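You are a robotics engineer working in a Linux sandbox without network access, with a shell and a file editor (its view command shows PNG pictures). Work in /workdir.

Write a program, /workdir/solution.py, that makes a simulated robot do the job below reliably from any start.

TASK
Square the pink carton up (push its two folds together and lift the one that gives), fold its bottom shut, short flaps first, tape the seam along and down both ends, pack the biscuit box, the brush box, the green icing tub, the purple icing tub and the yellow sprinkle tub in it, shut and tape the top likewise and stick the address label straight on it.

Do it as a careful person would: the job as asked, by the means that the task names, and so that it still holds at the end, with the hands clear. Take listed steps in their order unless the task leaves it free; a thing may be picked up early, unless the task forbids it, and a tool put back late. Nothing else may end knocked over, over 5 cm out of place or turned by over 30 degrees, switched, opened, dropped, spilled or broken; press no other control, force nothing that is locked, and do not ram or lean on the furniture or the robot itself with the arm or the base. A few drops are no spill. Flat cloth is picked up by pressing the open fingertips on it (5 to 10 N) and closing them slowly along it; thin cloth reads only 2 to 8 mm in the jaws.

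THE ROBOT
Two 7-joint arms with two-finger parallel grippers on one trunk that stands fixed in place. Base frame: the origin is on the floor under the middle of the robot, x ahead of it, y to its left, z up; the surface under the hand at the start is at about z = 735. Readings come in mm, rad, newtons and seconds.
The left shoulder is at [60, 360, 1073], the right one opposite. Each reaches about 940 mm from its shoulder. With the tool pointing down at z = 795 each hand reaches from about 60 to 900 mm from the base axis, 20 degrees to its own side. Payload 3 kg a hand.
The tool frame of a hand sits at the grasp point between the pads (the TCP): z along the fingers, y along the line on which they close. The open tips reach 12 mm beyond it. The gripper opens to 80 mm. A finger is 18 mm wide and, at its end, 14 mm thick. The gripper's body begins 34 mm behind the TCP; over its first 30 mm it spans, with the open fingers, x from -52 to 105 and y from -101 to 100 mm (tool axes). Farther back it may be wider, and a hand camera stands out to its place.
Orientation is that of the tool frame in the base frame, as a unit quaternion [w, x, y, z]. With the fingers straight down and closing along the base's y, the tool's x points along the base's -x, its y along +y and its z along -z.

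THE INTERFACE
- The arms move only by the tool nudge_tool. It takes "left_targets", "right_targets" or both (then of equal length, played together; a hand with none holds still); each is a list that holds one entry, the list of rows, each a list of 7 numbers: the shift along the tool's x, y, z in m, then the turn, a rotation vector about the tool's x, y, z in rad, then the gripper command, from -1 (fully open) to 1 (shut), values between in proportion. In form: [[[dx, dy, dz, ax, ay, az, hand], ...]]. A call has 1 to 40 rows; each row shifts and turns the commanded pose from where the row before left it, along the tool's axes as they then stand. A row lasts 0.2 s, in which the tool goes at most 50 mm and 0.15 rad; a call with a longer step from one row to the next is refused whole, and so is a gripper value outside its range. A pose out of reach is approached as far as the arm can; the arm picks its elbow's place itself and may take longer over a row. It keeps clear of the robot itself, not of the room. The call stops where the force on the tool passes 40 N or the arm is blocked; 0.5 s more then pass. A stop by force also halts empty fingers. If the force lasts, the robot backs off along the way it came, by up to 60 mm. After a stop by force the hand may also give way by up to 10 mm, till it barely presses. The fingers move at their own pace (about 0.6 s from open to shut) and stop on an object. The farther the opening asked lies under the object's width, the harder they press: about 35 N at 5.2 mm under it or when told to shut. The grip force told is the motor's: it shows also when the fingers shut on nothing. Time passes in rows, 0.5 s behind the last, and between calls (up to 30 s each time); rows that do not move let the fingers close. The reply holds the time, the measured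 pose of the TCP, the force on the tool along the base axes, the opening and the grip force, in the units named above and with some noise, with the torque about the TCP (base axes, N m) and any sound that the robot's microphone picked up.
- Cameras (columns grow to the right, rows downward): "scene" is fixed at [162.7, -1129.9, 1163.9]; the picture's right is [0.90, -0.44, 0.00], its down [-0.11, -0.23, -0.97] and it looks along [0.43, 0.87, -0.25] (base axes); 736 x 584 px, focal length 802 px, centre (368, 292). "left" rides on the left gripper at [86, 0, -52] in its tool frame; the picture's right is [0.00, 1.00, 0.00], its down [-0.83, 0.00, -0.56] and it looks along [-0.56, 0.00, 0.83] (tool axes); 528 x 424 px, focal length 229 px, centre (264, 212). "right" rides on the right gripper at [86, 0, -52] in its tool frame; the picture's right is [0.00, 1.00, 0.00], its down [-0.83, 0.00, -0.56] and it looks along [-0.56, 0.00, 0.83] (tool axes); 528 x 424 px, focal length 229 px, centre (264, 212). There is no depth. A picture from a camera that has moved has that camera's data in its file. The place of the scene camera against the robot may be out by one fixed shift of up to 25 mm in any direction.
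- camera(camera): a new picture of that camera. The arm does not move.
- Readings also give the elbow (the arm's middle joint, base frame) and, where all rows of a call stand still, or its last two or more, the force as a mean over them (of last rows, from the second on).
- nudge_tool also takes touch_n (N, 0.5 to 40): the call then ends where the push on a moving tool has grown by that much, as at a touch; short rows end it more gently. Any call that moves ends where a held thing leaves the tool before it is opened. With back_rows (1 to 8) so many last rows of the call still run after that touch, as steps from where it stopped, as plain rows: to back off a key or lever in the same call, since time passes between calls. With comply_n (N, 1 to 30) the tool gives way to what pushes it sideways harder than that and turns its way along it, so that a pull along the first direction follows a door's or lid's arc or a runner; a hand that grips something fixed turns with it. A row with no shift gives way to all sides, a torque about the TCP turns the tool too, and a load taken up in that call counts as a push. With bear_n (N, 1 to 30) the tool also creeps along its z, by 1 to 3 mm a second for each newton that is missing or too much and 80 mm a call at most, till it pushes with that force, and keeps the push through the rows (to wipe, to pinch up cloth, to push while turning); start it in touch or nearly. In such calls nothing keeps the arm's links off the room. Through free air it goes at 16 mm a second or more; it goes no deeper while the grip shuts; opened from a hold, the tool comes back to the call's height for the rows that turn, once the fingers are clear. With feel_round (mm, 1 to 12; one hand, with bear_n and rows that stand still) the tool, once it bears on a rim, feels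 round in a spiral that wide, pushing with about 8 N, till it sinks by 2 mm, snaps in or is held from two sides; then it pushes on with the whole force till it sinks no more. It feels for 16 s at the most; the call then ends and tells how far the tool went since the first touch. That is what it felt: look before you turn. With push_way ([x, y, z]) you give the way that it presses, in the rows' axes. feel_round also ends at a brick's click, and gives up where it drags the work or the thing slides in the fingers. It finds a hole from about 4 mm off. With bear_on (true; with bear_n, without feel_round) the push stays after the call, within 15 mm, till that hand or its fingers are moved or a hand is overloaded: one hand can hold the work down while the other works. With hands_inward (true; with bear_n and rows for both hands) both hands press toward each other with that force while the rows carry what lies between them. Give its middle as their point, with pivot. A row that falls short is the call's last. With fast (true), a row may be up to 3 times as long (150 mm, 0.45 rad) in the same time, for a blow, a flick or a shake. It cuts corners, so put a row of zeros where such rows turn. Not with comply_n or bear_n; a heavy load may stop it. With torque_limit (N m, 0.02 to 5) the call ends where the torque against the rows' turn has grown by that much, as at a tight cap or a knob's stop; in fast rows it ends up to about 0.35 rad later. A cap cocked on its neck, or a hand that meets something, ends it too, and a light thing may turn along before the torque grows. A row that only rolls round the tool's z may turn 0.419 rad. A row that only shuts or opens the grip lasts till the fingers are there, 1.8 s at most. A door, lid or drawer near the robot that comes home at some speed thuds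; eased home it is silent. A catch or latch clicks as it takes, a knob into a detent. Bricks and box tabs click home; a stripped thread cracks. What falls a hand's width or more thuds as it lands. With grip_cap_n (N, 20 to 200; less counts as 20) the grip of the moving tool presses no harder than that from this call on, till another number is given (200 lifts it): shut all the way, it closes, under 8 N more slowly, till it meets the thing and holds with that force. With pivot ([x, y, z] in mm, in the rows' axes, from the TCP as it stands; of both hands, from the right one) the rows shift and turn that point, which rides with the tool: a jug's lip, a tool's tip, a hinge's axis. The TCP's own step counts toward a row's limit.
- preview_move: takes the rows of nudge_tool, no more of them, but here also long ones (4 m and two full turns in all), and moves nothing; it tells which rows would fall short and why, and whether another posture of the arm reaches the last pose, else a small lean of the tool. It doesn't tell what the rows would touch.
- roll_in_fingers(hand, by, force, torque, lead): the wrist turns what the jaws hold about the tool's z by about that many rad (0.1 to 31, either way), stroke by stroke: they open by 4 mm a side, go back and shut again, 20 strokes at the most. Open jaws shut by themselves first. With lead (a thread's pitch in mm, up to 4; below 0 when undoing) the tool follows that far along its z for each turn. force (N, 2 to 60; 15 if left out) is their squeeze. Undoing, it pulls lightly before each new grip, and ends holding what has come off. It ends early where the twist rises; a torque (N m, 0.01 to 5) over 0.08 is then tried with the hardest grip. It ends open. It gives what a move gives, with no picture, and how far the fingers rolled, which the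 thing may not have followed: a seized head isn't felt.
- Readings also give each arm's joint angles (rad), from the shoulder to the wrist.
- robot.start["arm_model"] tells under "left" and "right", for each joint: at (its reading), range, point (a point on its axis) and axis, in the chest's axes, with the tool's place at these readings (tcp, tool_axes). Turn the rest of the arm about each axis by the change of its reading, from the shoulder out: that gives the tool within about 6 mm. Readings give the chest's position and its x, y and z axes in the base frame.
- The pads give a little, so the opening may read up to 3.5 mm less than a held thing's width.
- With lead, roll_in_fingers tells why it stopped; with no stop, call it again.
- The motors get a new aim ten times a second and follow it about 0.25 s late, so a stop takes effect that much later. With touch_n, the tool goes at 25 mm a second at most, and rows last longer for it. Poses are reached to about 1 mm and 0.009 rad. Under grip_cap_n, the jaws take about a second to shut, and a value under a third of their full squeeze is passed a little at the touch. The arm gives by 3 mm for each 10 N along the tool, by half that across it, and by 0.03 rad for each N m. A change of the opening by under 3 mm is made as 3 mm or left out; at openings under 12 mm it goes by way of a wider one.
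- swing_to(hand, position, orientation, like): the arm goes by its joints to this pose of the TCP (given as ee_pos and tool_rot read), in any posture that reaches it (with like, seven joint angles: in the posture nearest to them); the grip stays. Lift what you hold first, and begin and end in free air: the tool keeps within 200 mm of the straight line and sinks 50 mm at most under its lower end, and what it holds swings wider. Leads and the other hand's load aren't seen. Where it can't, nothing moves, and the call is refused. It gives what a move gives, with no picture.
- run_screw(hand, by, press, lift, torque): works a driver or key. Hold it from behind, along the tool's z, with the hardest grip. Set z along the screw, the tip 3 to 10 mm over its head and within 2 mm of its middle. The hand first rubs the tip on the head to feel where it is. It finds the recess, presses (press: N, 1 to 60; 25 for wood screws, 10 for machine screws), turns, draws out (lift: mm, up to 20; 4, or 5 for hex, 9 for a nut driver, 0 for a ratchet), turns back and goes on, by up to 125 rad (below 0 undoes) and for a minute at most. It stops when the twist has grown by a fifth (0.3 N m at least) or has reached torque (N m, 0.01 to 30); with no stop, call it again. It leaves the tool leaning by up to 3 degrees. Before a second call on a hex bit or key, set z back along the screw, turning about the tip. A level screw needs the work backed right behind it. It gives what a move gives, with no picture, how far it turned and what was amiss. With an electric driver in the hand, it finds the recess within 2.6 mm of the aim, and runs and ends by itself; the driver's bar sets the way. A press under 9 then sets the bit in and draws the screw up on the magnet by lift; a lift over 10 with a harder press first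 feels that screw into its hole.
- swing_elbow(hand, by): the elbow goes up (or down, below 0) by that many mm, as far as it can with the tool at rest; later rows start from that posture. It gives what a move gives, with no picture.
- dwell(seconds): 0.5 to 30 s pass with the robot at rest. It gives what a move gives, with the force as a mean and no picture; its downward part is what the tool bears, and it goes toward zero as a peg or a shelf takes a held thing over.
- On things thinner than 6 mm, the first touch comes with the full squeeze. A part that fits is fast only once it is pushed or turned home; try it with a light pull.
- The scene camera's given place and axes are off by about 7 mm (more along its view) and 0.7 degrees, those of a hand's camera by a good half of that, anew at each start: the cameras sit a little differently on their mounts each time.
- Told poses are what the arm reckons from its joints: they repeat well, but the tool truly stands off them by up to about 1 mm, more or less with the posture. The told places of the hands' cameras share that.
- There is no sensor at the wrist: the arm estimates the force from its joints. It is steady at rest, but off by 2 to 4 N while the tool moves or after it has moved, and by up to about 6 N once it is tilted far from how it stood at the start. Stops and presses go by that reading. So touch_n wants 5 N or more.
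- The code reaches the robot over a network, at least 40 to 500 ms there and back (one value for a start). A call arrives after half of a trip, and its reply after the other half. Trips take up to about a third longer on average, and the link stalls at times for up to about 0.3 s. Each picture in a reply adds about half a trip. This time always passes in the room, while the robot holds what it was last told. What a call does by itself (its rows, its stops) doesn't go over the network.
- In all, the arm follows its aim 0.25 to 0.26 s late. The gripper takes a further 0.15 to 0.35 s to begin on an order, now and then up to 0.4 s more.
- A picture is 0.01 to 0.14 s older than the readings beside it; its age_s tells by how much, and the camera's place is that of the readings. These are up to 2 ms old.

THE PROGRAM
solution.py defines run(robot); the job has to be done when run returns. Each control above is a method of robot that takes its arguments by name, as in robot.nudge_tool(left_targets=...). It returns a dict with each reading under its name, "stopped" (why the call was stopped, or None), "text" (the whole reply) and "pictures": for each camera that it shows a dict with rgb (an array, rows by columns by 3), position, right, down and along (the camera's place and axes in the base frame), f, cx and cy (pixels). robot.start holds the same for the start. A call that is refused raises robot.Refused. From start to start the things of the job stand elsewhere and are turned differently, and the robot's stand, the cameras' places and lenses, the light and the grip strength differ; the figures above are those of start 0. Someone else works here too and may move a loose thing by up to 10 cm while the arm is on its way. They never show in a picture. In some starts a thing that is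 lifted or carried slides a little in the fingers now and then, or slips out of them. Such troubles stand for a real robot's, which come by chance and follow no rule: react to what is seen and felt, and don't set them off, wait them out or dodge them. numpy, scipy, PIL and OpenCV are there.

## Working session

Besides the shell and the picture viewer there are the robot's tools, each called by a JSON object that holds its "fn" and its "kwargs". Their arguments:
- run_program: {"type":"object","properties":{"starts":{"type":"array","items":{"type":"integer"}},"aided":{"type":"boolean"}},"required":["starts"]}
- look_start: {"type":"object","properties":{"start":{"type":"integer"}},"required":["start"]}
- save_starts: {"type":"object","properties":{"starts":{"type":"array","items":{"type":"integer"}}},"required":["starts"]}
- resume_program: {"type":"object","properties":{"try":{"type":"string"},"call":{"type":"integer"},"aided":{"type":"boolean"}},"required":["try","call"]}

Start 0 reads:
t: 0.0
left_ee_pos: [582.6, 233.6, 1045.4]
left_tool_rot: [0.001, 0.001, 1.0, 0.001]
left_contact_force: [0.0, 0.0, 0.0]
left_torque: [0.0, 0.0, 0.0]
left_grip_width: 80.0
left_grip_force: 0.0
left_joint angles: [0.152, -0.003, 0.087, 2.143, -0.002, 1.002, 0.236]
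left_elbow: [139.0, 340.9, 1389.1]
right_ee_pos: [516.1, -242.8, 1009.2]
right_tool_rot: [0.0, 0.0, 1.0, 0.0]
right_contact_force: [0.0, 0.0, 0.0]
right_torque: [0.0, 0.0, 0.0]
right_grip_width: 80.0
right_grip_force: 0.1
right_joint angles: [0.147, -0.15, 0.103, 2.412, 0.019, 0.88, 0.236]
right_elbow: [92.0, -346.9, 1397.9]
chest position: [-0.1, -0.1, 1073.1]
chest axes: [[1.0, 0.0, 0.0], [0.0, 1.0, 0.0], [0.0, 0.0, 1.0]]
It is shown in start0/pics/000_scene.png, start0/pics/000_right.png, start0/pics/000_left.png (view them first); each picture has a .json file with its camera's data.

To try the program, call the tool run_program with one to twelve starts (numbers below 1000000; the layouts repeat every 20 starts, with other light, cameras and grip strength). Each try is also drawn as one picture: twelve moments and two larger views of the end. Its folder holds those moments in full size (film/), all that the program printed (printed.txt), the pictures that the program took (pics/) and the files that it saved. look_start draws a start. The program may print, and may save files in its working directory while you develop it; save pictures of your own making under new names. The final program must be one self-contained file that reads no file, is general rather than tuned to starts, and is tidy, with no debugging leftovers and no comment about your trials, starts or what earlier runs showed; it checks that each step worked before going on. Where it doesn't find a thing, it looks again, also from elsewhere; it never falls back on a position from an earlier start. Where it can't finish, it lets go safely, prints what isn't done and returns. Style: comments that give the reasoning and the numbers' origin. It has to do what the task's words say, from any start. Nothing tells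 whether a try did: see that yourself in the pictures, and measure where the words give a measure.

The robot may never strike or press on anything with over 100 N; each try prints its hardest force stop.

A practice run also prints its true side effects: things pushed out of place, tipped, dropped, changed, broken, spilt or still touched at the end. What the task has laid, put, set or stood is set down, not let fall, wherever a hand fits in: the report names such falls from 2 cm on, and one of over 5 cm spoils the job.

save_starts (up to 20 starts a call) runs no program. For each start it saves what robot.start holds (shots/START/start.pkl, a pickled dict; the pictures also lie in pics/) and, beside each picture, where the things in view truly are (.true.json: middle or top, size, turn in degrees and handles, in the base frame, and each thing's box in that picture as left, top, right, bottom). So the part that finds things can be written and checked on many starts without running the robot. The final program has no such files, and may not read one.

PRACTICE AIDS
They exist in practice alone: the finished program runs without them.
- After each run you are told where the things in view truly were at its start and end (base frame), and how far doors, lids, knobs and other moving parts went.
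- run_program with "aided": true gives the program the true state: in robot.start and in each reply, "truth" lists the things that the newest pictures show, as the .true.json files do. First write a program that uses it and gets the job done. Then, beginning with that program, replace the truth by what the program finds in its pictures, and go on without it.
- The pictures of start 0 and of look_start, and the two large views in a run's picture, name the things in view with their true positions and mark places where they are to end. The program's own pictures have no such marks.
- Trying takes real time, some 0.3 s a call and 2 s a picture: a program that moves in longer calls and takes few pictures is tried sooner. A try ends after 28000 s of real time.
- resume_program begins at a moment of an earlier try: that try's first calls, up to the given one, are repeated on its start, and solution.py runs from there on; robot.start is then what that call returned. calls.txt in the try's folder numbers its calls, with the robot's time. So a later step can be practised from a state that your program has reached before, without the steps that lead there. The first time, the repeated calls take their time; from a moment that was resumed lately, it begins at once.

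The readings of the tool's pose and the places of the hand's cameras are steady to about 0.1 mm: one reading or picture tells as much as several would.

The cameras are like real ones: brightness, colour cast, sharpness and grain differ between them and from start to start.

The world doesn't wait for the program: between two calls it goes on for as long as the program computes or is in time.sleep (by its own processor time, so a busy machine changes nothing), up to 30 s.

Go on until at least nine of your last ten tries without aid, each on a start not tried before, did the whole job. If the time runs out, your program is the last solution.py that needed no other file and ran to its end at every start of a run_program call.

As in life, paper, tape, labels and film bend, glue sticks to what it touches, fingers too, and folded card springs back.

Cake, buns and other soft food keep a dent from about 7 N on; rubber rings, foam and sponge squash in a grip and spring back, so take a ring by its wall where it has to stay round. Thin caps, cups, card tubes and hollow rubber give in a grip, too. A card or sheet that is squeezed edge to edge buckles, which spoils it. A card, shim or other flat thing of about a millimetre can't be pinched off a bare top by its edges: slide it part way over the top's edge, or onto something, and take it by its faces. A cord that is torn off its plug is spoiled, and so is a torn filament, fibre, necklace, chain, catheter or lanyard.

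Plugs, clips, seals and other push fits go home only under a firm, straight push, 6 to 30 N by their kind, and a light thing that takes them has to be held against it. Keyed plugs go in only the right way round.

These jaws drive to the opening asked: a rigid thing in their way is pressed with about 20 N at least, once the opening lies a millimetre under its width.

```bash
cd /workdir && ls -laR . | head -60 && nproc && free -g && python3 --version && python3 -c "import numpy, scipy, cv2, PIL; print(numpy.__version__, scipy.__version__, cv2.__version__, PIL.__version__)"
```

```text
.:
total 16
drwxr-xr-x  4 agent agent 4096 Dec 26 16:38 .
drwxr-xr-x 22 root  root  4096 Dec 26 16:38 ..
drwxr-xr-x  2 agent agent 4096 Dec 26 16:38 pics
drwxr-xr-x  3 agent agent 4096 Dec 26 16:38 start0

./pics:
total 8
drwxr-xr-x 2 agent agent 4096 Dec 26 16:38 .
drwxr-xr-x 4 agent agent 4096 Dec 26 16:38 ..

./start0:
total 12
drwxr-xr-x 3 agent agent 4096 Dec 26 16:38 .
drwxr-xr-x 4 agent agent 4096 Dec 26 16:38 ..
drwxr-xr-x 2 agent agent 4096 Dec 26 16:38 pics

./start0/pics:
total 1272
drwxr-xr-x 2 agent agent   4096 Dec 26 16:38 .
drwxr-xr-x 3 agent agent   4096 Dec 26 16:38 ..
-rw-r--r-- 1 agent agent    191 Jan  1  1970 000_left.json
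-rw-r--r-- 1 agent agent 292675 Jan  1  1970 000_left.png
-rw-r--r-- 1 agent agent    195 Jan  1  1970 000_right.json
-rw-r--r-- 1 agent agent 365738 Jan  1  1970 000_right.png
-rw-r--r-- 1 agent agent    198 Jan  1  1970 000_scene.json
-rw-r--r-- 1 agent agent 614775 Jan  1  1970 000_scene.png
2
               total        used        free      shared  buff/cache   available
Mem:               3           0           3           0           0           3
Swap:              0           0           0
Python 3.13.15
2.3.5 1.16.1 4.12.0 12.3.0
```

View /workdir/start0/pics/000_scene.png

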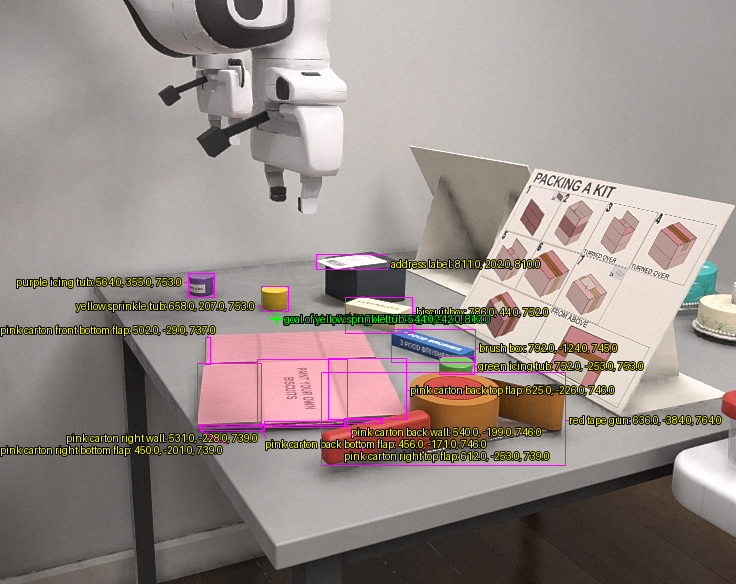

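View /workdir/start0/pics/000_right.png

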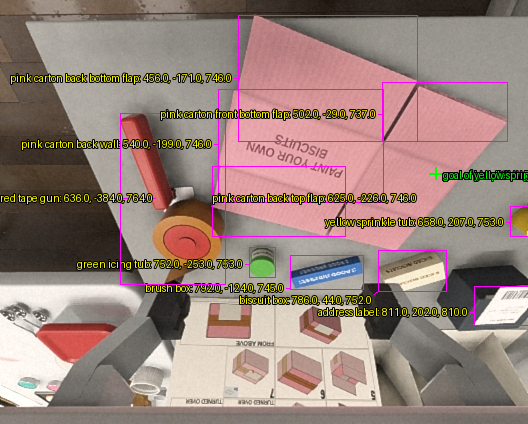

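View /workdir/start0/pics/000_left.png

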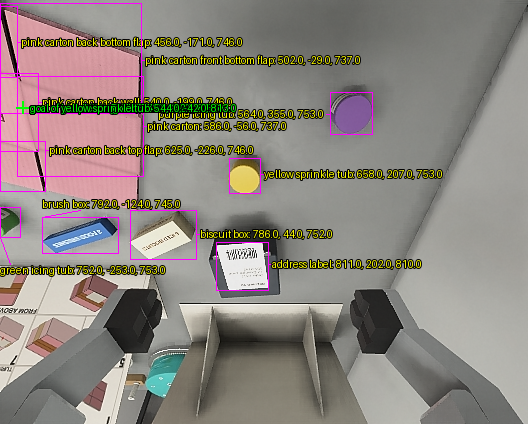

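{"fn": "save_starts", "kwargs": {"starts": [0,1,2,3,4,5,6,7,8,9,10,11,12,13,14,15,16,17,18,19]}}

```text
shots/0: start.pkl, pics/000_scene.true.json, pics/000_right.true.json, pics/000_left.true.json
shots/1: start.pkl, pics/000_scene.true.json, pics/000_right.true.json, pics/000_left.true.json
shots/2: start.pkl, pics/000_scene.true.json, pics/000_right.true.json, pics/000_left.true.json
shots/3: start.pkl, pics/000_scene.true.json, pics/000_right.true.json, pics/000_left.true.json
shots/4: start.pkl, pics/000_scene.true.json, pics/000_right.true.json, pics/000_left.true.json
shots/5: start.pkl, pics/000_scene.true.json, pics/000_right.true.json, pics/000_left.true.json
shots/6: start.pkl, pics/000_scene.true.json, pics/000_right.true.json, pics/000_left.true.json
shots/7: start.pkl, pics/000_scene.true.json, pics/000_right.true.json, pics/000_left.true.json
shots/8: start.pkl, pics/000_scene.true.json, pics/000_right.true.json, pics/000_left.true.json
shots/9: start.pkl, pics/000_scene.true.json, pics/000_right.true.json, pics/000_left.true.json
shots/10: start.pkl, pics/000_scene.true.json, pics/000_right.true.json, pics/000_left.true.json
shots/11: start.pkl, pics/000_scene.true.json, pics/000_right.true.json, pics/000_left.true.json
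shots/12: start.pkl, pics/000_scene.true.json, pics/000_right.true.json, pics/000_left.true.json
shots/13: start.pkl, pics/000_scene.true.json, pics/000_right.true.json, pics/000_left.true.json
shots/14: start.pkl, pics/000_scene.true.json, pics/000_right.true.json, pics/000_left.true.json
shots/15: start.pkl, pics/000_scene.true.json, pics/000_right.true.json, pics/000_left.true.json
shots/16: start.pkl, pics/000_scene.true.json, pics/000_right.true.json, pics/000_left.true.json
shots/17: start.pkl, pics/000_scene.true.json, pics/000_right.true.json, pics/000_left.true.json
shots/18: start.pkl, pics/000_scene.true.json, pics/000_right.true.json, pics/000_left.true.json
shots/19: start.pkl, pics/000_scene.true.json, pics/000_right.true.json, pics/000_left.true.json
```

```bash
cd /workdir && cat start0/pics/*.json; echo; ls -R shots | head -40; cat shots/0/pics/*scene*.true.json
```

```text
{"position": [495.7, 233.5, 1097.0], "right": [0.0001, 1.0, 0.0008], "down": [0.826, -0.0005, 0.5637], "along": [0.5637, 0.0007, -0.826], "f": 229.4, "cx": 264.0, "cy": 212.0, "age_s": 0.104}{"position": [429.2, -242.6, 1061.4], "right": [-0.0022, 1.0, -0.0006], "down": [0.8265, 0.0022, 0.5629], "along": [0.5629, 0.0008, -0.8265], "f": 229.4, "cx": 264.0, "cy": 212.0, "age_s": 0.105}{"position": [162.7, -1129.9, 1163.9], "right": [0.8982, -0.4396, 0.0], "down": [-0.1102, -0.2251, -0.9681], "along": [0.4256, 0.8695, -0.2506], "f": 802.3, "cx": 368.0, "cy": 292.0, "age_s": 0.086}
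shots:
0
1
10
11
12
13
14
15
16
17
18
19
2
3
4
5
6
7
8
9

shots/0:
pics
start.pkl

shots/0/pics:
000_left.json
000_left.png
000_left.true.json
000_right.json
000_right.png
000_right.true.json
000_scene.json
000_scene.png
000_scene.true.json

shots/1:
pics
start.pkl
{"time_s": 0.0, "things": [{"name": "pink carton", "centre": [586.0, -56.0, 737.0], "size": [210.0, 101.0, 4.0], "yaw": -108.0, "tilt": 0, "foot_top_z": [735.0, 738.0]}, {"name": "biscuit box", "centre": [786.0, 44.0, 752.0], "size": [105.0, 52.0, 34.0], "yaw": -62.0, "tilt": 0, "foot_top_z": [735.0, 769.0], "box": [345, 297, 412, 333]}, {"name": "pink carton inside", "top": [544.0, -42.0, 813.0], "size": [198.0, 138.0], "yaw": -108.0}, {"name": "brush box", "centre": [792.0, -124.0, 745.0], "size": [140.0, 34.0, 20.0], "yaw": -71.0, "tilt": 0, "foot_top_z": [735.0, 755.0], "box": [391, 329, 475, 362]}, {"name": "green icing tub", "centre": [752.0, -253.0, 753.0], "size": [48.0, 48.0, 36.0], "yaw": -94.0, "tilt": 0, "foot_top_z": [735.0, 771.0], "box": [439, 356, 474, 374]}, {"name": "purple icing tub", "centre": [564.0, 355.0, 753.0], "size": [48.0, 48.0, 36.0], "yaw": -59.0, "tilt": 0, "foot_top_z": [735.0, 771.0], "box": [188, 273, 214, 297]}, {"name": "yellow sprinkle tub", "centre": [658.0, 207.0, 753.0], "size": [48.0, 48.0, 36.0], "yaw": 125.0, "tilt": 0, "foot_top_z": [735.0, 771.0], "box": [261, 286, 288, 311]}, {"name": "address label", "centre": [811.0, 202.0, 810.0], "size": [76.0, 114.0, 0.0], "yaw": -84.0, "tilt": 0, "foot_top_z": [809.0, 811.0], "box": [316, 254, 387, 269]}, {"name": "pink carton back wall", "centre": [540.0, -199.0, 746.0], "moves": "turns", "axis": [-0.95, 0.31, 0.0], "pivot": [508.0, -299.0, 744.0], "now": 178.0, "shut_open": [90.0, 0.0], "box": [257, 359, 347, 425]}, {"name":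 "pink carton right wall", "centre": [531.0, -228.0, 739.0], "moves": "turns", "axis": [-0.95, 0.31, 0.0], "pivot": [554.0, -156.0, 738.0], "now": 2.0, "shut_open": [90.0, 0.0], "box": [264, 421, 344, 427]}, {"name": "pink carton back bottom flap", "centre": [456.0, -171.0, 746.0], "handles": [[417.0, -195.0, 746.0]], "moves": "turns", "axis": [-0.31, -0.95, 0.0], "pivot": [492.0, -183.0, 746.0], "now": 0.0, "shut_open": [90.0, 0.0], "box": [197, 363, 261, 427]}, {"name": "pink carton right bottom flap", "centre": [450.0, -201.0, 739.0], "handles": [[429.0, -169.0, 739.0]], "moves": "turns", "axis": [0.31, 0.95, -0.03], "pivot": [486.0, -213.0, 739.0], "now": -0.0, "shut_open": [90.0, 0.0], "box": [200, 424, 264, 430]}, {"name": "pink carton back top flap", "centre": [625.0, -226.0, 746.0], "handles": [[653.0, -235.0, 746.0]], "moves": "turns", "axis": [0.31, 0.95, 0.0], "pivot": [588.0, -214.0, 746.0], "now": 0.0, "shut_open": [90.0, 0.0], "box": [328, 358, 406, 419]}, {"name": "pink carton right top flap", "centre": [612.0, -253.0, 739.0], "handles": [[640.0, -263.0, 739.0]], "moves": "turns", "axis": [-0.31, -0.95, 0.03], "pivot": [575.0, -242.0, 739.0], "now": -0.0, "shut_open": [90.0, 0.0], "box": [344, 418, 382, 423]}, {"name": "red tape gun", "centre": [636.0, -384.0, 764.0], "size": [307.0, 125.0, 58.0], "yaw": 3.0, "tilt": 0, "foot_top_z": [735.0, 793.0], "handles": [[544.0, -407.0, 764.0]], "box": [321, 372, 565, 465]}, {"name": "pink carton front bottom flap", "centre": [502.0, -29.0, 737.0], "handles": [[484.0, 13.0, 737.0]], "moves": "turns", "axis": [0.31, 0.95, 0.0], "pivot": [538.0, -41.0, 737.0], "now": 0.0, "shut_open": [90.0, 0.0], "box": [205, 337, 210, 364]}]}
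```

```bash
cd /workdir && python3 -c "
import pickle, json, numpy as np
s=pickle.load(open('shots/0/start.pkl','rb'))
for k,v in s.items():
    if k=='pictures':
        for c,p in v.items(): print(c,{kk:(vv.shape if kk=='rgb' else vv) for kk,vv in p.items()})
    else: print(k,':',v)
seen={}
for c in ['scene','right','left']:
    for t in json.load(open(f'shots/0/pics/000_{c}.true.json'))['things']:
        t.pop('box',None)
        seen[t['name']]=t
for t in seen.values(): print(t)
"

```

```text
stopped : None
text : t: 0.0
left_ee_pos: [582.6, 233.6, 1045.4]
left_tool_rot: [0.001, 0.001, 1.0, 0.001]
left_contact_force: [0.0, 0.0, 0.0]
left_torque: [0.0, 0.0, 0.0]
left_grip_width: 80.0
left_grip_force: 0.0
left_joint angles: [0.152, -0.003, 0.087, 2.143, -0.002, 1.002, 0.236]
left_elbow: [139.0, 340.9, 1389.1]
right_ee_pos: [516.1, -242.8, 1009.2]
right_tool_rot: [0.0, 0.0, 1.0, 0.0]
right_contact_force: [0.0, 0.0, 0.0]
right_torque: [0.0, 0.0, 0.0]
right_grip_width: 80.0
right_grip_force: 0.1
right_joint angles: [0.147, -0.15, 0.103, 2.412, 0.019, 0.88, 0.236]
right_elbow: [92.0, -346.9, 1397.9]
chest position: [-0.1, -0.1, 1073.1]
chest axes: [[1.0, 0.0, 0.0], [0.0, 1.0, 0.0], [0.0, 0.0, 1.0]]
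t : 0.0
left_ee_pos : [582.6, 233.6, 1045.4]
left_tool_rot : [0.001, 0.001, 1.0, 0.001]
left_contact_force : [0.0, 0.0, 0.0]
left_torque : [0.0, 0.0, 0.0]
left_grip_width : 80.0
left_grip_force : 0.0
left_joint angles : [0.152, -0.003, 0.087, 2.143, -0.002, 1.002, 0.236]
left_elbow : [139.0, 340.9, 1389.1]
right_ee_pos : [516.1, -242.8, 1009.2]
right_tool_rot : [0.0, 0.0, 1.0, 0.0]
right_contact_force : [0.0, 0.0, 0.0]
right_torque : [0.0, 0.0, 0.0]
right_grip_width : 80.0
right_grip_force : 0.1
right_joint angles : [0.147, -0.15, 0.103, 2.412, 0.019, 0.88, 0.236]
right_elbow : [92.0, -346.9, 1397.9]
chest position : [-0.1, -0.1, 1073.1]
chest axes : [[1.0, 0.0, 0.0], [0.0, 1.0, 0.0], [0.0, 0.0, 1.0]]
scene {'position': array([  162.7, -1129.9,  1163.9]), 'right': array([ 0.8982, -0.4396,  0.    ]), 'down': array([-0.1102, -0.2251, -0.9681]), 'along': array([ 0.4256,  0.8695, -0.2506]), 'f': 802.3, 'cx': 368.0, 'cy': 292.0, 'age_s': 0.086, 'rgb': (584, 736, 3)}
right {'position': array([ 429.2, -242.6, 1061.4]), 'right': array([-2.2e-03,  1.0e+00, -6.0e-04]), 'down': array([0.8265, 0.0022, 0.5629]), 'along': array([ 5.629e-01,  8.000e-04, -8.265e-01]), 'f': 229.4, 'cx': 264.0, 'cy': 212.0, 'age_s': 0.105, 'rgb': (424, 528, 3)}
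left {'position': array([ 495.7,  233.5, 1097. ]), 'right': array([1.e-04, 1.e+00, 8.e-04]), 'down': array([ 8.260e-01, -5.000e-04,  5.637e-01]), 'along': array([ 5.637e-01,  7.000e-04, -8.260e-01]), 'f': 229.4, 'cx': 264.0, 'cy': 212.0, 'age_s': 0.104, 'rgb': (424, 528, 3)}
arm_model : {'left': {'at': [0.15115, -0.00367, 0.08657, 2.14274, -0.00105, 1.00182, 0.23614], 'range': [[-2.86234, 2.86234], [-1.72788, 1.72788], [-2.86234, 2.86234], [0.10472, 3.03687], [-2.86234, 2.86234], [-0.57596, 3.12414], [-3.64774, 2.07694]], 'point': [[60.0, 360.0, 0.0], [60.0, 360.0, 0.0], [58.8, 360.2, 316.0], [139.0, 340.8, 316.3], [496.7, 254.1, 179.2], [496.7, 254.1, 179.2], [582.4, 233.5, 72.3]], 'axis': [[0.0, 0.0, -1.0], [0.1506, 0.9886, 0.0], [0.0037, -0.0006, -1.0], [0.2354, 0.9719, 0.0003], [-0.8192, 0.1983, 0.5381], [0.236, 0.9718, 0.0012], [-0.0011, -0.001, 1.0]], 'slides': [False, False, False, False, False, False, False], 'tcp': [582.5, 233.6, -27.7], 'tool_axes': [[-1.0, 0.002, -0.0011], [0.002, 1.0, 0.001], [0.0011, 0.001, -1.0]]}, 'right': {'at': [0.14661, -0.1501, 0.10367, 2.4117, 0.0199, 0.87912, 0.23649], 'range': [[-2.86234, 2.86234], [-1.72788, 1.72788], [-2.86234, 2.86234], [0.10472, 3.03687], [-2.86234, 2.86234], [-0.57596, 3.12414], [-3.64774, 2.07694]], 'point': [[60.0, -360.0, 0.0], [60.0, -360.0, 0.0], [13.3, -366.9, 312.4], [92.3, -346.6, 324.7], [430.6, -263.5, 143.3], [430.6, -263.5, 143.3], [516.2, -242.9, 36.3]], 'axis': [[0.0, 0.0, 1.0], [-0.146, 0.9893, 0.0], [-0.1479, -0.0218, 0.9888], [-0.2465, 0.969, -0.0155], [0.7488, 0.1803, -0.6378], [-0.2341, 0.9722, -0.0001], [0.0001, -0.0001, -1.0]], 'slides': [False, False, False, False, False, False, False], 'tcp': [516.2, -242.9, -63.7], 'tool_axes': [[-1.0, 0.0001, -0.0001], [0.0001, 1.0, -0.0001], [0.0001, -0.0001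, -1.0]]}}
{'name': 'pink carton', 'centre': [586.0, -56.0, 737.0], 'size': [210.0, 101.0, 4.0], 'yaw': -108.0, 'tilt': 0, 'foot_top_z': [735.0, 738.0]}
{'name': 'biscuit box', 'centre': [786.0, 44.0, 752.0], 'size': [105.0, 52.0, 34.0], 'yaw': -62.0, 'tilt': 0, 'foot_top_z': [735.0, 769.0]}
{'name': 'pink carton inside', 'top': [544.0, -42.0, 813.0], 'size': [198.0, 138.0], 'yaw': -108.0}
{'name': 'brush box', 'centre': [792.0, -124.0, 745.0], 'size': [140.0, 34.0, 20.0], 'yaw': -71.0, 'tilt': 0, 'foot_top_z': [735.0, 755.0]}
{'name': 'green icing tub', 'centre': [752.0, -253.0, 753.0], 'size': [48.0, 48.0, 36.0], 'yaw': -94.0, 'tilt': 0, 'foot_top_z': [735.0, 771.0]}
{'name': 'purple icing tub', 'centre': [564.0, 355.0, 753.0], 'size': [48.0, 48.0, 36.0], 'yaw': -59.0, 'tilt': 0, 'foot_top_z': [735.0, 771.0]}
{'name': 'yellow sprinkle tub', 'centre': [658.0, 207.0, 753.0], 'size': [48.0, 48.0, 36.0], 'yaw': 125.0, 'tilt': 0, 'foot_top_z': [735.0, 771.0]}
{'name': 'address label', 'centre': [811.0, 202.0, 810.0], 'size': [76.0, 114.0, 0.0], 'yaw': -84.0, 'tilt': 0, 'foot_top_z': [809.0, 811.0]}
{'name': 'pink carton back wall', 'centre': [540.0, -199.0, 746.0], 'moves': 'turns', 'axis': [-0.95, 0.31, 0.0], 'pivot': [508.0, -299.0, 744.0], 'now': 178.0, 'shut_open': [90.0, 0.0]}
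{'name': 'pink carton right wall', 'centre': [531.0, -228.0, 739.0], 'moves': 'turns', 'axis': [-0.95, 0.31, 0.0], 'pivot': [554.0, -156.0, 738.0], 'now': 2.0, 'shut_open': [90.0, 0.0]}
{'name': 'pink carton back bottom flap', 'centre': [456.0, -171.0, 746.0], 'handles': [[417.0, -195.0, 746.0]], 'moves': 'turns', 'axis': [-0.31, -0.95, 0.0], 'pivot': [492.0, -183.0, 746.0], 'now': 0.0, 'shut_open': [90.0, 0.0]}
{'name': 'pink carton right bottom flap', 'centre': [450.0, -201.0, 739.0], 'handles': [[429.0, -169.0, 739.0]], 'moves': 'turns', 'axis': [0.31, 0.95, -0.03], 'pivot': [486.0, -213.0, 739.0], 'now': -0.0, 'shut_open': [90.0, 0.0]}
{'name': 'pink carton back top flap', 'centre': [625.0, -226.0, 746.0], 'handles': [[653.0, -235.0, 746.0]], 'moves': 'turns', 'axis': [0.31, 0.95, 0.0], 'pivot': [588.0, -214.0, 746.0], 'now': 0.0, 'shut_open': [90.0, 0.0]}
{'name': 'pink carton right top flap', 'centre': [612.0, -253.0, 739.0], 'handles': [[640.0, -263.0, 739.0]], 'moves': 'turns', 'axis': [-0.31, -0.95, 0.03], 'pivot': [575.0, -242.0, 739.0], 'now': -0.0, 'shut_open': [90.0, 0.0]}
{'name': 'red tape gun', 'centre': [636.0, -384.0, 764.0], 'size': [307.0, 125.0, 58.0], 'yaw': 3.0, 'tilt': 0, 'foot_top_z': [735.0, 793.0], 'handles': [[544.0, -407.0, 764.0]]}
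{'name': 'pink carton front bottom flap', 'centre': [502.0, -29.0, 737.0], 'handles': [[484.0, 13.0, 737.0]], 'moves': 'turns', 'axis': [0.31, 0.95, 0.0], 'pivot': [538.0, -41.0, 737.0], 'now': 0.0, 'shut_open': [90.0, 0.0]}
```

```bash
cd /workdir && mkdir -p v && python3 -c "
import cv2,numpy as np
a=cv2.imread('shots/0/pics/000_scene.png')
cv2.imwrite('v/a.png',cv2.resize(a[140:430,450:736],None,fx=4,fy=4,interpolation=cv2.INTER_CUBIC))
cv2.imwrite('v/b.png',cv2.resize(a[240:480,170:600],None,fx=3,fy=3,interpolation=cv2.INTER_CUBIC))
a=cv2.imread('shots/0/pics/000_right.png')
cv2.imwrite('v/c.png',cv2.resize(a,None,fx=2.5,fy=2.5,interpolation=cv2.INTER_CUBIC))
"
```

```text
(no output)
```

View /workdir/v/a.png

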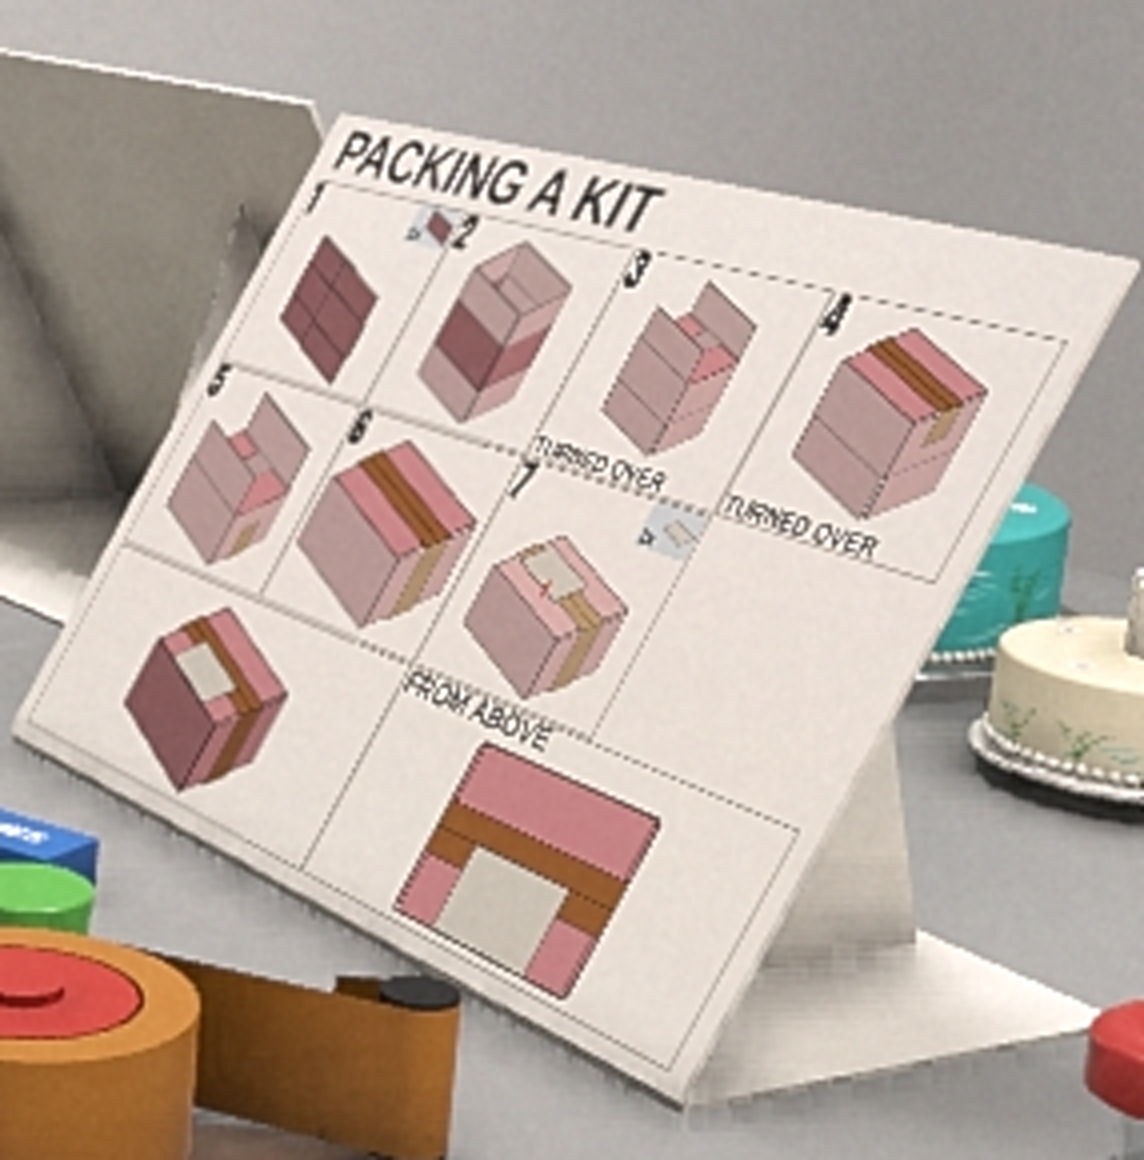

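View /workdir/v/b.png

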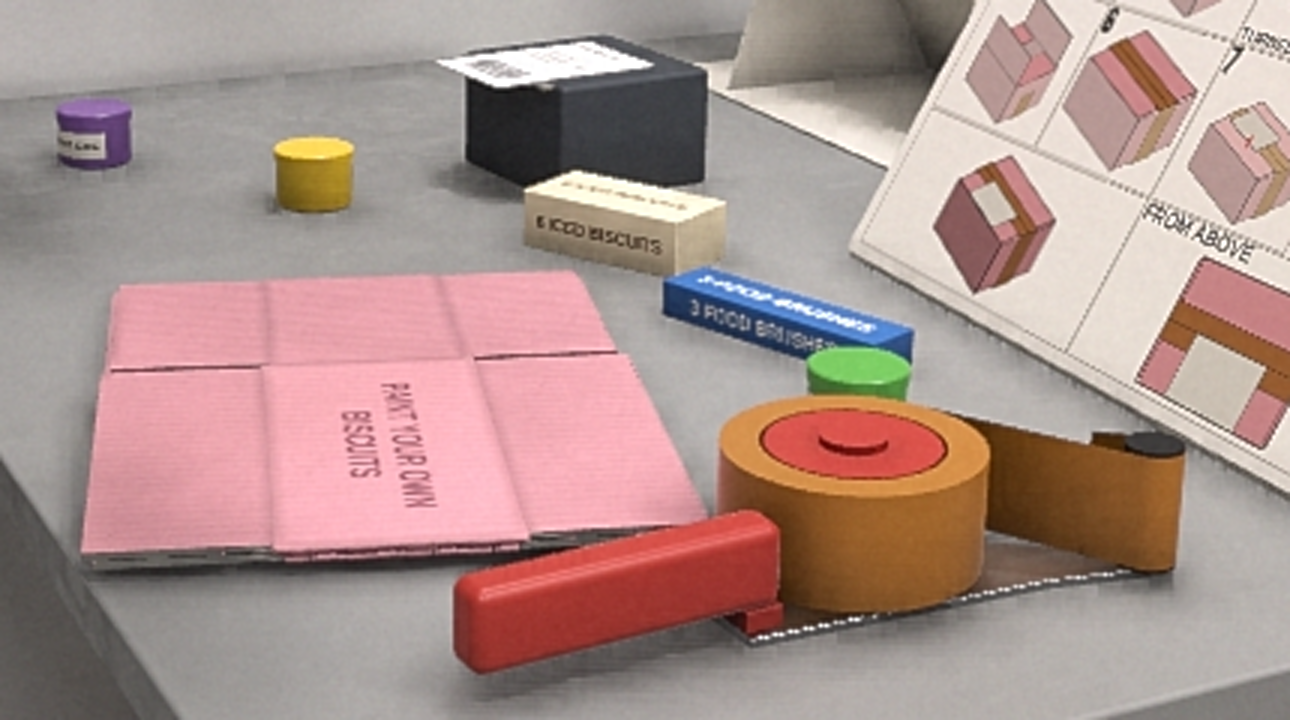

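View /workdir/v/c.png

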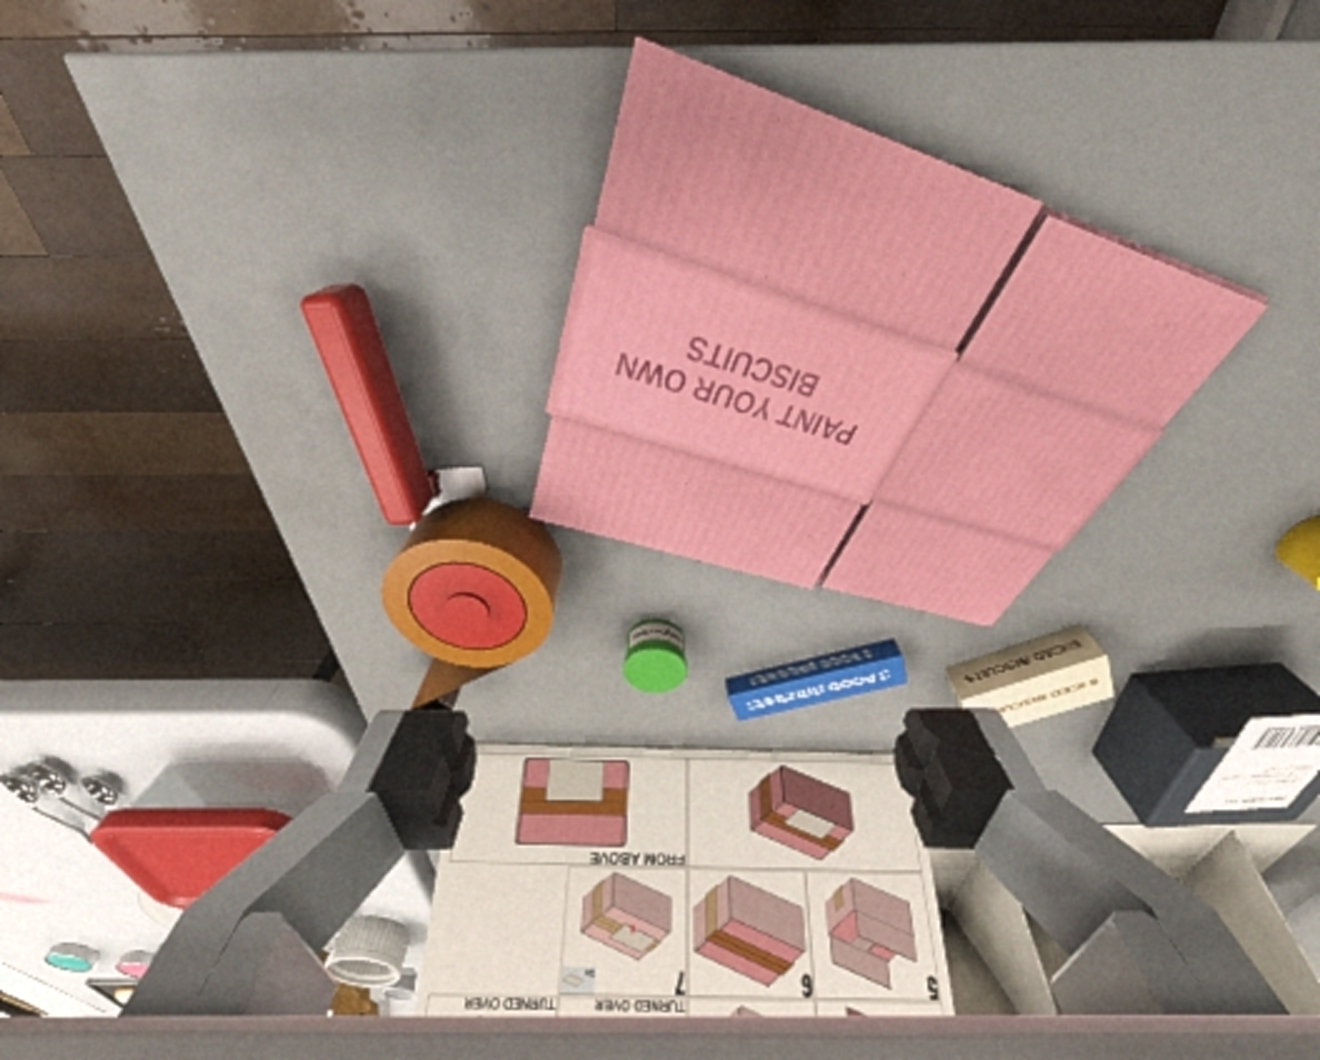

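```bash
cd /workdir && python3 -c "
import cv2,numpy as np
for k in range(2):
    ims=[cv2.resize(cv2.imread(f'shots/{i}/pics/000_scene.png'),(552,438)) for i in range(k*10,k*10+10)]
    for i,im in enumerate(ims): cv2.putText(im,str(i+k*10),(5,25),0,0.9,(0,0,255),2)
    ims+= [np.zeros_like(ims[0])]*2
    cv2.imwrite(f'v/m{k}.png',np.vstack([np.hstack(ims[j*3:j*3+3]) for j in range(4)]))
"
python3 -c "
import json,pickle
for i in range(20):
    seen={}
    for c in ['scene','right','left']:
        for t in json.load(open(f'shots/{i}/pics/000_{c}.true.json'))['things']:
            seen[t['name']]=t
    s=pickle.load(open(f'shots/{i}/start.pkl','rb'))
    print('START',i,s['left_ee_pos'],s['right_ee_pos'],s['chest position'])
    print('   ',' | '.join(f\"{n.replace('pink ','')[:14]} {[int(x) for x in t.get('centre',t.get('top'))]} {[int(x) for x in t['size']]} {t['yaw']:.0f}\" for n,t in seen.items() if 'size' in t))
"
```

```text
START 0 [582.6, 233.6, 1045.4] [516.1, -242.8, 1009.2] [-0.1, -0.1, 1073.1]
    carton [586, -56, 737] [210, 101, 4] -108 | biscuit box [786, 44, 752] [105, 52, 34] -62 | carton inside [544, -42, 813] [198, 138] -108 | brush box [792, -124, 745] [140, 34, 20] -71 | green icing tu [752, -253, 753] [48, 48, 36] -94 | purple icing t [564, 355, 753] [48, 48, 36] -59 | yellow sprinkl [658, 207, 753] [48, 48, 36] 125 | address label [811, 202, 810] [76, 114, 0] -84 | red tape gun [636, -384, 764] [307, 125, 58] 3
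START 1 [531.4, 426.3, 1007.1] [585.3, -34.3, 1015.3] [0.0, -0.1, 1072.9]
    carton [438, 55, 737] [210, 101, 4] -83 | biscuit box [682, 77, 752] [105, 52, 34] 6 | carton inside [394, 49, 813] [198, 138] -83 | brush box [627, 212, 745] [140, 34, 20] 7 | green icing tu [692, -3, 753] [48, 48, 36] 65 | purple icing t [405, 297, 753] [48, 48, 36] -7 | yellow sprinkl [390, 446, 753] [48, 48, 36] 109 | address label [575, 345, 810] [76, 114, 0] -108 | label feeder [600, 337, 772] [120, 118, 75] -108 | red tape gun [519, -265, 764] [307, 125, 58] 13
START 2 [461.3, 442.5, 1008.2] [431.9, -555.1, 982.6] [0.0, 0.0, 1072.9]
    carton [515, 115, 737] [210, 101, 4] -90 | biscuit box [782, 221, 752] [105, 52, 34] -108 | carton inside [470, 115, 813] [198, 138] -90 | brush box [704, -9, 745] [140, 34, 20] -72 | green icing tu [723, -145, 753] [48, 48, 36] 170 | purple icing t [518, 286, 753] [48, 48, 36] -159 | yellow sprinkl [407, 414, 753] [48, 48, 36] -58 | address label [630, 345, 810] [76, 114, 0] -90 | label feeder [656, 345, 772] [120, 118, 75] -90 | red tape gun [554, -286, 764] [307, 125, 58] 10
START 3 [439.5, 305.6, 1078.7] [551.0, -164.4, 1069.2] [0.1, 0.1, 1073.1]
    biscuit box [783, 119, 752] [105, 52, 34] 71 | carton inside [532, 60, 813] [198, 138] -108 | brush box [743, -155, 745] [140, 34, 20] -101 | green icing tu [659, -251, 753] [48, 48, 36] -113 | purple icing t [682, 390, 753] [48, 48, 36] -175 | yellow sprinkl [530, 249, 753] [48, 48, 36] 26 | address label [728, 268, 810] [76, 114, 0] -99 | red tape gun [611, -379, 764] [307, 125, 58] 4
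START 4 [516.2, 284.5, 1070.3] [588.2, -121.1, 984.9] [-0.2, 0.1, 1073.0]
    carton [505, 48, 737] [210, 101, 4] -88 | biscuit box [765, 119, 752] [105, 52, 34] -30 | carton inside [460, 46, 813] [198, 138] -88 | brush box [735, -85, 745] [140, 34, 20] -105 | green icing tu [747, -213, 753] [48, 48, 36] -69 | purple icing t [537, 416, 753] [48, 48, 36] -84 | yellow sprinkl [409, 281, 753] [48, 48, 36] -60 | address label [744, 262, 810] [76, 114, 0] -62 | red tape gun [541, -348, 764] [307, 125, 58] 9
START 5 [573.8, 304.1, 996.8] [594.9, -174.2, 1074.1] [0.0, 0.1, 1073.0]
    carton [582, 13, 737] [210, 101, 4] -93 | biscuit box [791, 118, 752] [105, 52, 34] 52 | carton inside [538, 15, 813] [198, 138] -93 | brush box [781, -79, 745] [140, 34, 20] -85 | green icing tu [745, -205, 753] [48, 48, 36] -90 | purple icing t [542, 406, 753] [48, 48, 36] -15 | yellow sprinkl [443, 236, 753] [48, 48, 36] -104 | address label [642, 274, 810] [76, 114, 0] -82 | label feeder [668, 278, 772] [120, 118, 75] -82 | red tape gun [594, -317, 764] [307, 125, 58] 4
START 6 [591.7, 269.5, 1080.2] [624.7, -146.5, 999.5] [0.0, 0.0, 1073.0]
    carton [400, 35, 737] [210, 101, 4] -95 | biscuit box [680, 30, 752] [105, 52, 34] -112 | carton inside [356, 39, 813] [198, 138] -95 | brush box [573, -107, 745] [140, 34, 20] 69 | green icing tu [527, -233, 753] [48, 48, 36] -3 | purple icing t [413, 226, 753] [48, 48, 36] -148 | yellow sprinkl [327, 216, 753] [48, 48, 36] -175 | address label [560, 237, 810] [76, 114, 0] -67 | carton leaflet [808, -269, 868] [420, 193, 265] -80 | label feeder [584, 248, 772] [120, 118, 75] -67
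START 7 [475.0, 292.3, 985.6] [484.9, -214.3, 985.5] [0.1, 0.1, 1073.0]
    carton [511, -37, 737] [210, 101, 4] -99 | biscuit box [737, 85, 752] [105, 52, 34] -171 | carton inside [467, -30, 813] [198, 138] -99 | brush box [689, -72, 745] [140, 34, 20] -107 | green icing tu [684, -264, 753] [48, 48, 36] -84 | purple icing t [487, 361, 753] [48, 48, 36] 73 | yellow sprinkl [449, 212, 753] [48, 48, 36] 30 | address label [636, 270, 810] [76, 114, 0] -117 | red tape gun [531, -378, 764] [307, 125, 58] 3 | label feeder [659, 258, 772] [120, 118, 75] -117
START 8 [549.4, 275.9, 1003.0] [631.9, -214.3, 1007.1] [-0.1, 0.1, 1073.0]
    carton [482, 47, 737] [210, 101, 4] -64 | biscuit box [813, 81, 752] [105, 52, 34] 113 | carton inside [441, 27, 813] [198, 138] -64 | brush box [711, 24, 745] [140, 34, 20] -96 | green icing tu [657, -261, 753] [48, 48, 36] -125 | purple icing t [635, 215, 753] [48, 48, 36] 71 | yellow sprinkl [439, 226, 753] [48, 48, 36] 100 | address label [726, 233, 810] [76, 114, 0] -98 | red tape gun [562, -398, 764] [307, 125, 58] 9 | carton leaflet [882, -215, 868] [420, 193, 265] -94
START 9 [608.7, 336.0, 1040.3] [665.4, -136.6, 972.5] [-0.0, -0.1, 1073.0]
    carton [492, -9, 737] [210, 101, 4] -101 | biscuit box [481, 167, 752] [105, 52, 34] 172 | carton inside [448, -1, 813] [198, 138] -101 | brush box [648, -118, 745] [140, 34, 20] -92 | green icing tu [659, -236, 753] [48, 48, 36] -72 | purple icing t [345, 348, 753] [48, 48, 36] 124 | yellow sprinkl [465, 302, 753] [48, 48, 36] -63 | address label [590, 284, 810] [76, 114, 0] -53 | carton leaflet [839, -273, 868] [420, 193, 265] -100 | label feeder [611, 299, 772] [120, 118, 75] -53
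START 10 [491.7, 301.6, 1073.9] [626.0, -139.1, 1002.9] [0.1, -0.0, 1073.1]
    carton [496, 6, 737] [210, 101, 4] -77 | biscuit box [721, 78, 752] [105, 52, 34] 157 | carton inside [452, -4, 813] [198, 138] -77 | brush box [739, -78, 745] [140, 34, 20] -86 | green icing tu [715, -246, 753] [48, 48, 36] -58 | purple icing t [460, 202, 753] [48, 48, 36] -175 | yellow sprinkl [556, 318, 753] [48, 48, 36] 103 | address label [662, 273, 810] [76, 114, 0] -82
START 11 [441.9, 273.2, 1062.4] [535.6, -158.6, 998.7] [0.0, 0.1, 1072.9]
    carton [644, 20, 737] [210, 101, 4] -98 | biscuit box [847, 70, 752] [105, 52, 34] -22 | carton inside [600, 26, 813] [198, 138] -98 | brush box [799, -85, 745] [140, 34, 20] -105 | green icing tu [801, -210, 753] [48, 48, 36] -62 | purple icing t [530, 242, 753] [48, 48, 36] 12 | yellow sprinkl [503, 333, 753] [48, 48, 36] 116 | address label [695, 291, 810] [76, 114, 0] -97 | red tape gun [638, -387, 764] [307, 125, 58] 6
START 12 [517.9, 256.7, 994.4] [528.2, -160.7, 991.2] [0.1, -0.0, 1072.9]
    carton [548, 70, 737] [210, 101, 4] -80 | biscuit box [745, 45, 752] [105, 52, 34] -90 | carton inside [504, 63, 813] [198, 138] -80 | brush box [736, -158, 745] [140, 34, 20] -98 | green icing tu [635, -241, 753] [48, 48, 36] -98 | purple icing t [547, 243, 753] [48, 48, 36] 167 | yellow sprinkl [845, 29, 753] [48, 48, 36] 88 | address label [770, 215, 810] [76, 114, 0] -86
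START 13 [523.6, 328.4, 1037.6] [586.9, -150.6, 1061.2] [-0.1, -0.0, 1073.1]
    carton [526, -19, 737] [210, 101, 4] -106 | biscuit box [769, 68, 752] [105, 52, 34] 90 | carton inside [483, -6, 813] [198, 138] -106 | brush box [716, -93, 745] [140, 34, 20] -103 | green icing tu [666, -256, 753] [48, 48, 36] -68 | purple icing t [544, 392, 753] [48, 48, 36] -146 | yellow sprinkl [416, 156, 753] [48, 48, 36] 120 | address label [711, 234, 810] [76, 114, 0] -64 | label feeder [734, 245, 772] [120, 118, 75] -64
START 14 [495.6, 243.9, 1058.2] [663.2, -201.4, 1072.2] [-0.0, 0.1, 1073.0]
    carton [415, 15, 737] [210, 101, 4] -90 | biscuit box [661, 51, 752] [105, 52, 34] 150 | carton inside [370, 15, 813] [198, 138] -90 | brush box [590, -120, 745] [140, 34, 20] -90 | green icing tu [623, -237, 753] [48, 48, 36] -70 | purple icing t [318, 321, 753] [48, 48, 36] -89 | yellow sprinkl [319, 161, 753] [48, 48, 36] 170 | address label [530, 245, 810] [76, 114, 0] -90 | carton leaflet [769, -245, 868] [420, 193, 265] -90 | label feeder [556, 245, 772] [120, 118, 75] -90 | red tape gun [454, -386, 764] [307, 125, 58] 10
START 15 [494.0, 254.9, 971.6] [597.4, -180.0, 1064.8] [-0.1, 0.1, 1073.1]
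    carton [465, 27, 737] [210, 101, 4] -71 | biscuit box [791, 139, 752] [105, 52, 34] -87 | carton inside [423, 12, 813] [198, 138] -71 | brush box [687, -148, 745] [140, 34, 20] -91 | green icing tu [700, 18, 753] [48, 48, 36] -162 | purple icing t [416, 316, 753] [48, 48, 36] 66 | yellow sprinkl [632, 316, 753] [48, 48, 36] 151 | address label [619, 203, 810] [76, 114, 0] -93 | label feeder [645, 201, 772] [120, 118, 75] -93
START 16 [453.9, 300.6, 1057.5] [482.0, -54.5, 1021.3] [-0.1, 0.0, 1073.1]
    carton [503, 76, 737] [210, 101, 4] -100 | biscuit box [702, 145, 752] [105, 52, 34] 80 | carton inside [459, 84, 813] [198, 138] -100 | brush box [689, -49, 745] [140, 34, 20] -99 | green icing tu [655, -196, 753] [48, 48, 36] -29 | purple icing t [492, 252, 753] [48, 48, 36] 63 | yellow sprinkl [506, 416, 753] [48, 48, 36] -74 | address label [665, 294, 810] [76, 114, 0] -102
START 17 [593.6, 340.3, 992.0] [637.2, -189.6, 1019.7] [0.0, -0.2, 1073.0]
    carton [644, 42, 737] [210, 101, 4] -99 | biscuit box [807, 80, 752] [105, 52, 34] -101 | carton inside [599, 49, 813] [198, 138] -99 | brush box [803, -70, 745] [140, 34, 20] -102 | green icing tu [792, -231, 753] [48, 48, 36] -81 | purple icing t [619, 228, 753] [48, 48, 36] 41 | yellow sprinkl [535, 241, 753] [48, 48, 36] 32 | address label [748, 240, 810] [76, 114, 0] -72 | label feeder [773, 248, 772] [120, 118, 75] -72 | red tape gun [677, -358, 764] [307, 125, 58] 8
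START 18 [547.9, 260.6, 1054.6] [580.8, -247.4, 1010.9] [0.1, -0.0, 1073.0]
    carton [507, -26, 737] [210, 101, 4] -92 | biscuit box [736, 146, 752] [105, 52, 34] 76 | carton inside [462, -25, 813] [198, 138] -92 | brush box [713, -104, 745] [140, 34, 20] -96 | green icing tu [726, -247, 753] [48, 48, 36] -1 | purple icing t [403, 214, 753] [48, 48, 36] -36 | yellow sprinkl [437, 345, 753] [48, 48, 36] -63 | address label [551, 240, 810] [76, 114, 0] -113 | red tape gun [560, -368, 764] [307, 125, 58] 6 | label feeder [575, 230, 772] [120, 118, 75] -113
START 19 [471.6, 286.7, 980.7] [406.5, -57.1, 1080.2] [-0.0, 0.1, 1073.1]
    carton [490, 55, 737] [210, 101, 4] -81 | biscuit box [749, 93, 752] [105, 52, 34] 101 | carton inside [446, 48, 813] [198, 138] -81 | brush box [660, 215, 745] [140, 34, 20] 176 | green icing tu [748, -41, 753] [48, 48, 36] 87 | purple icing t [399, 284, 753] [48, 48, 36] -175 | yellow sprinkl [519, 215, 753] [48, 48, 36] -54 | address label [601, 339, 810] [76, 114, 0] -76 | label feeder [626, 346, 772] [120, 118, 75] -76
```

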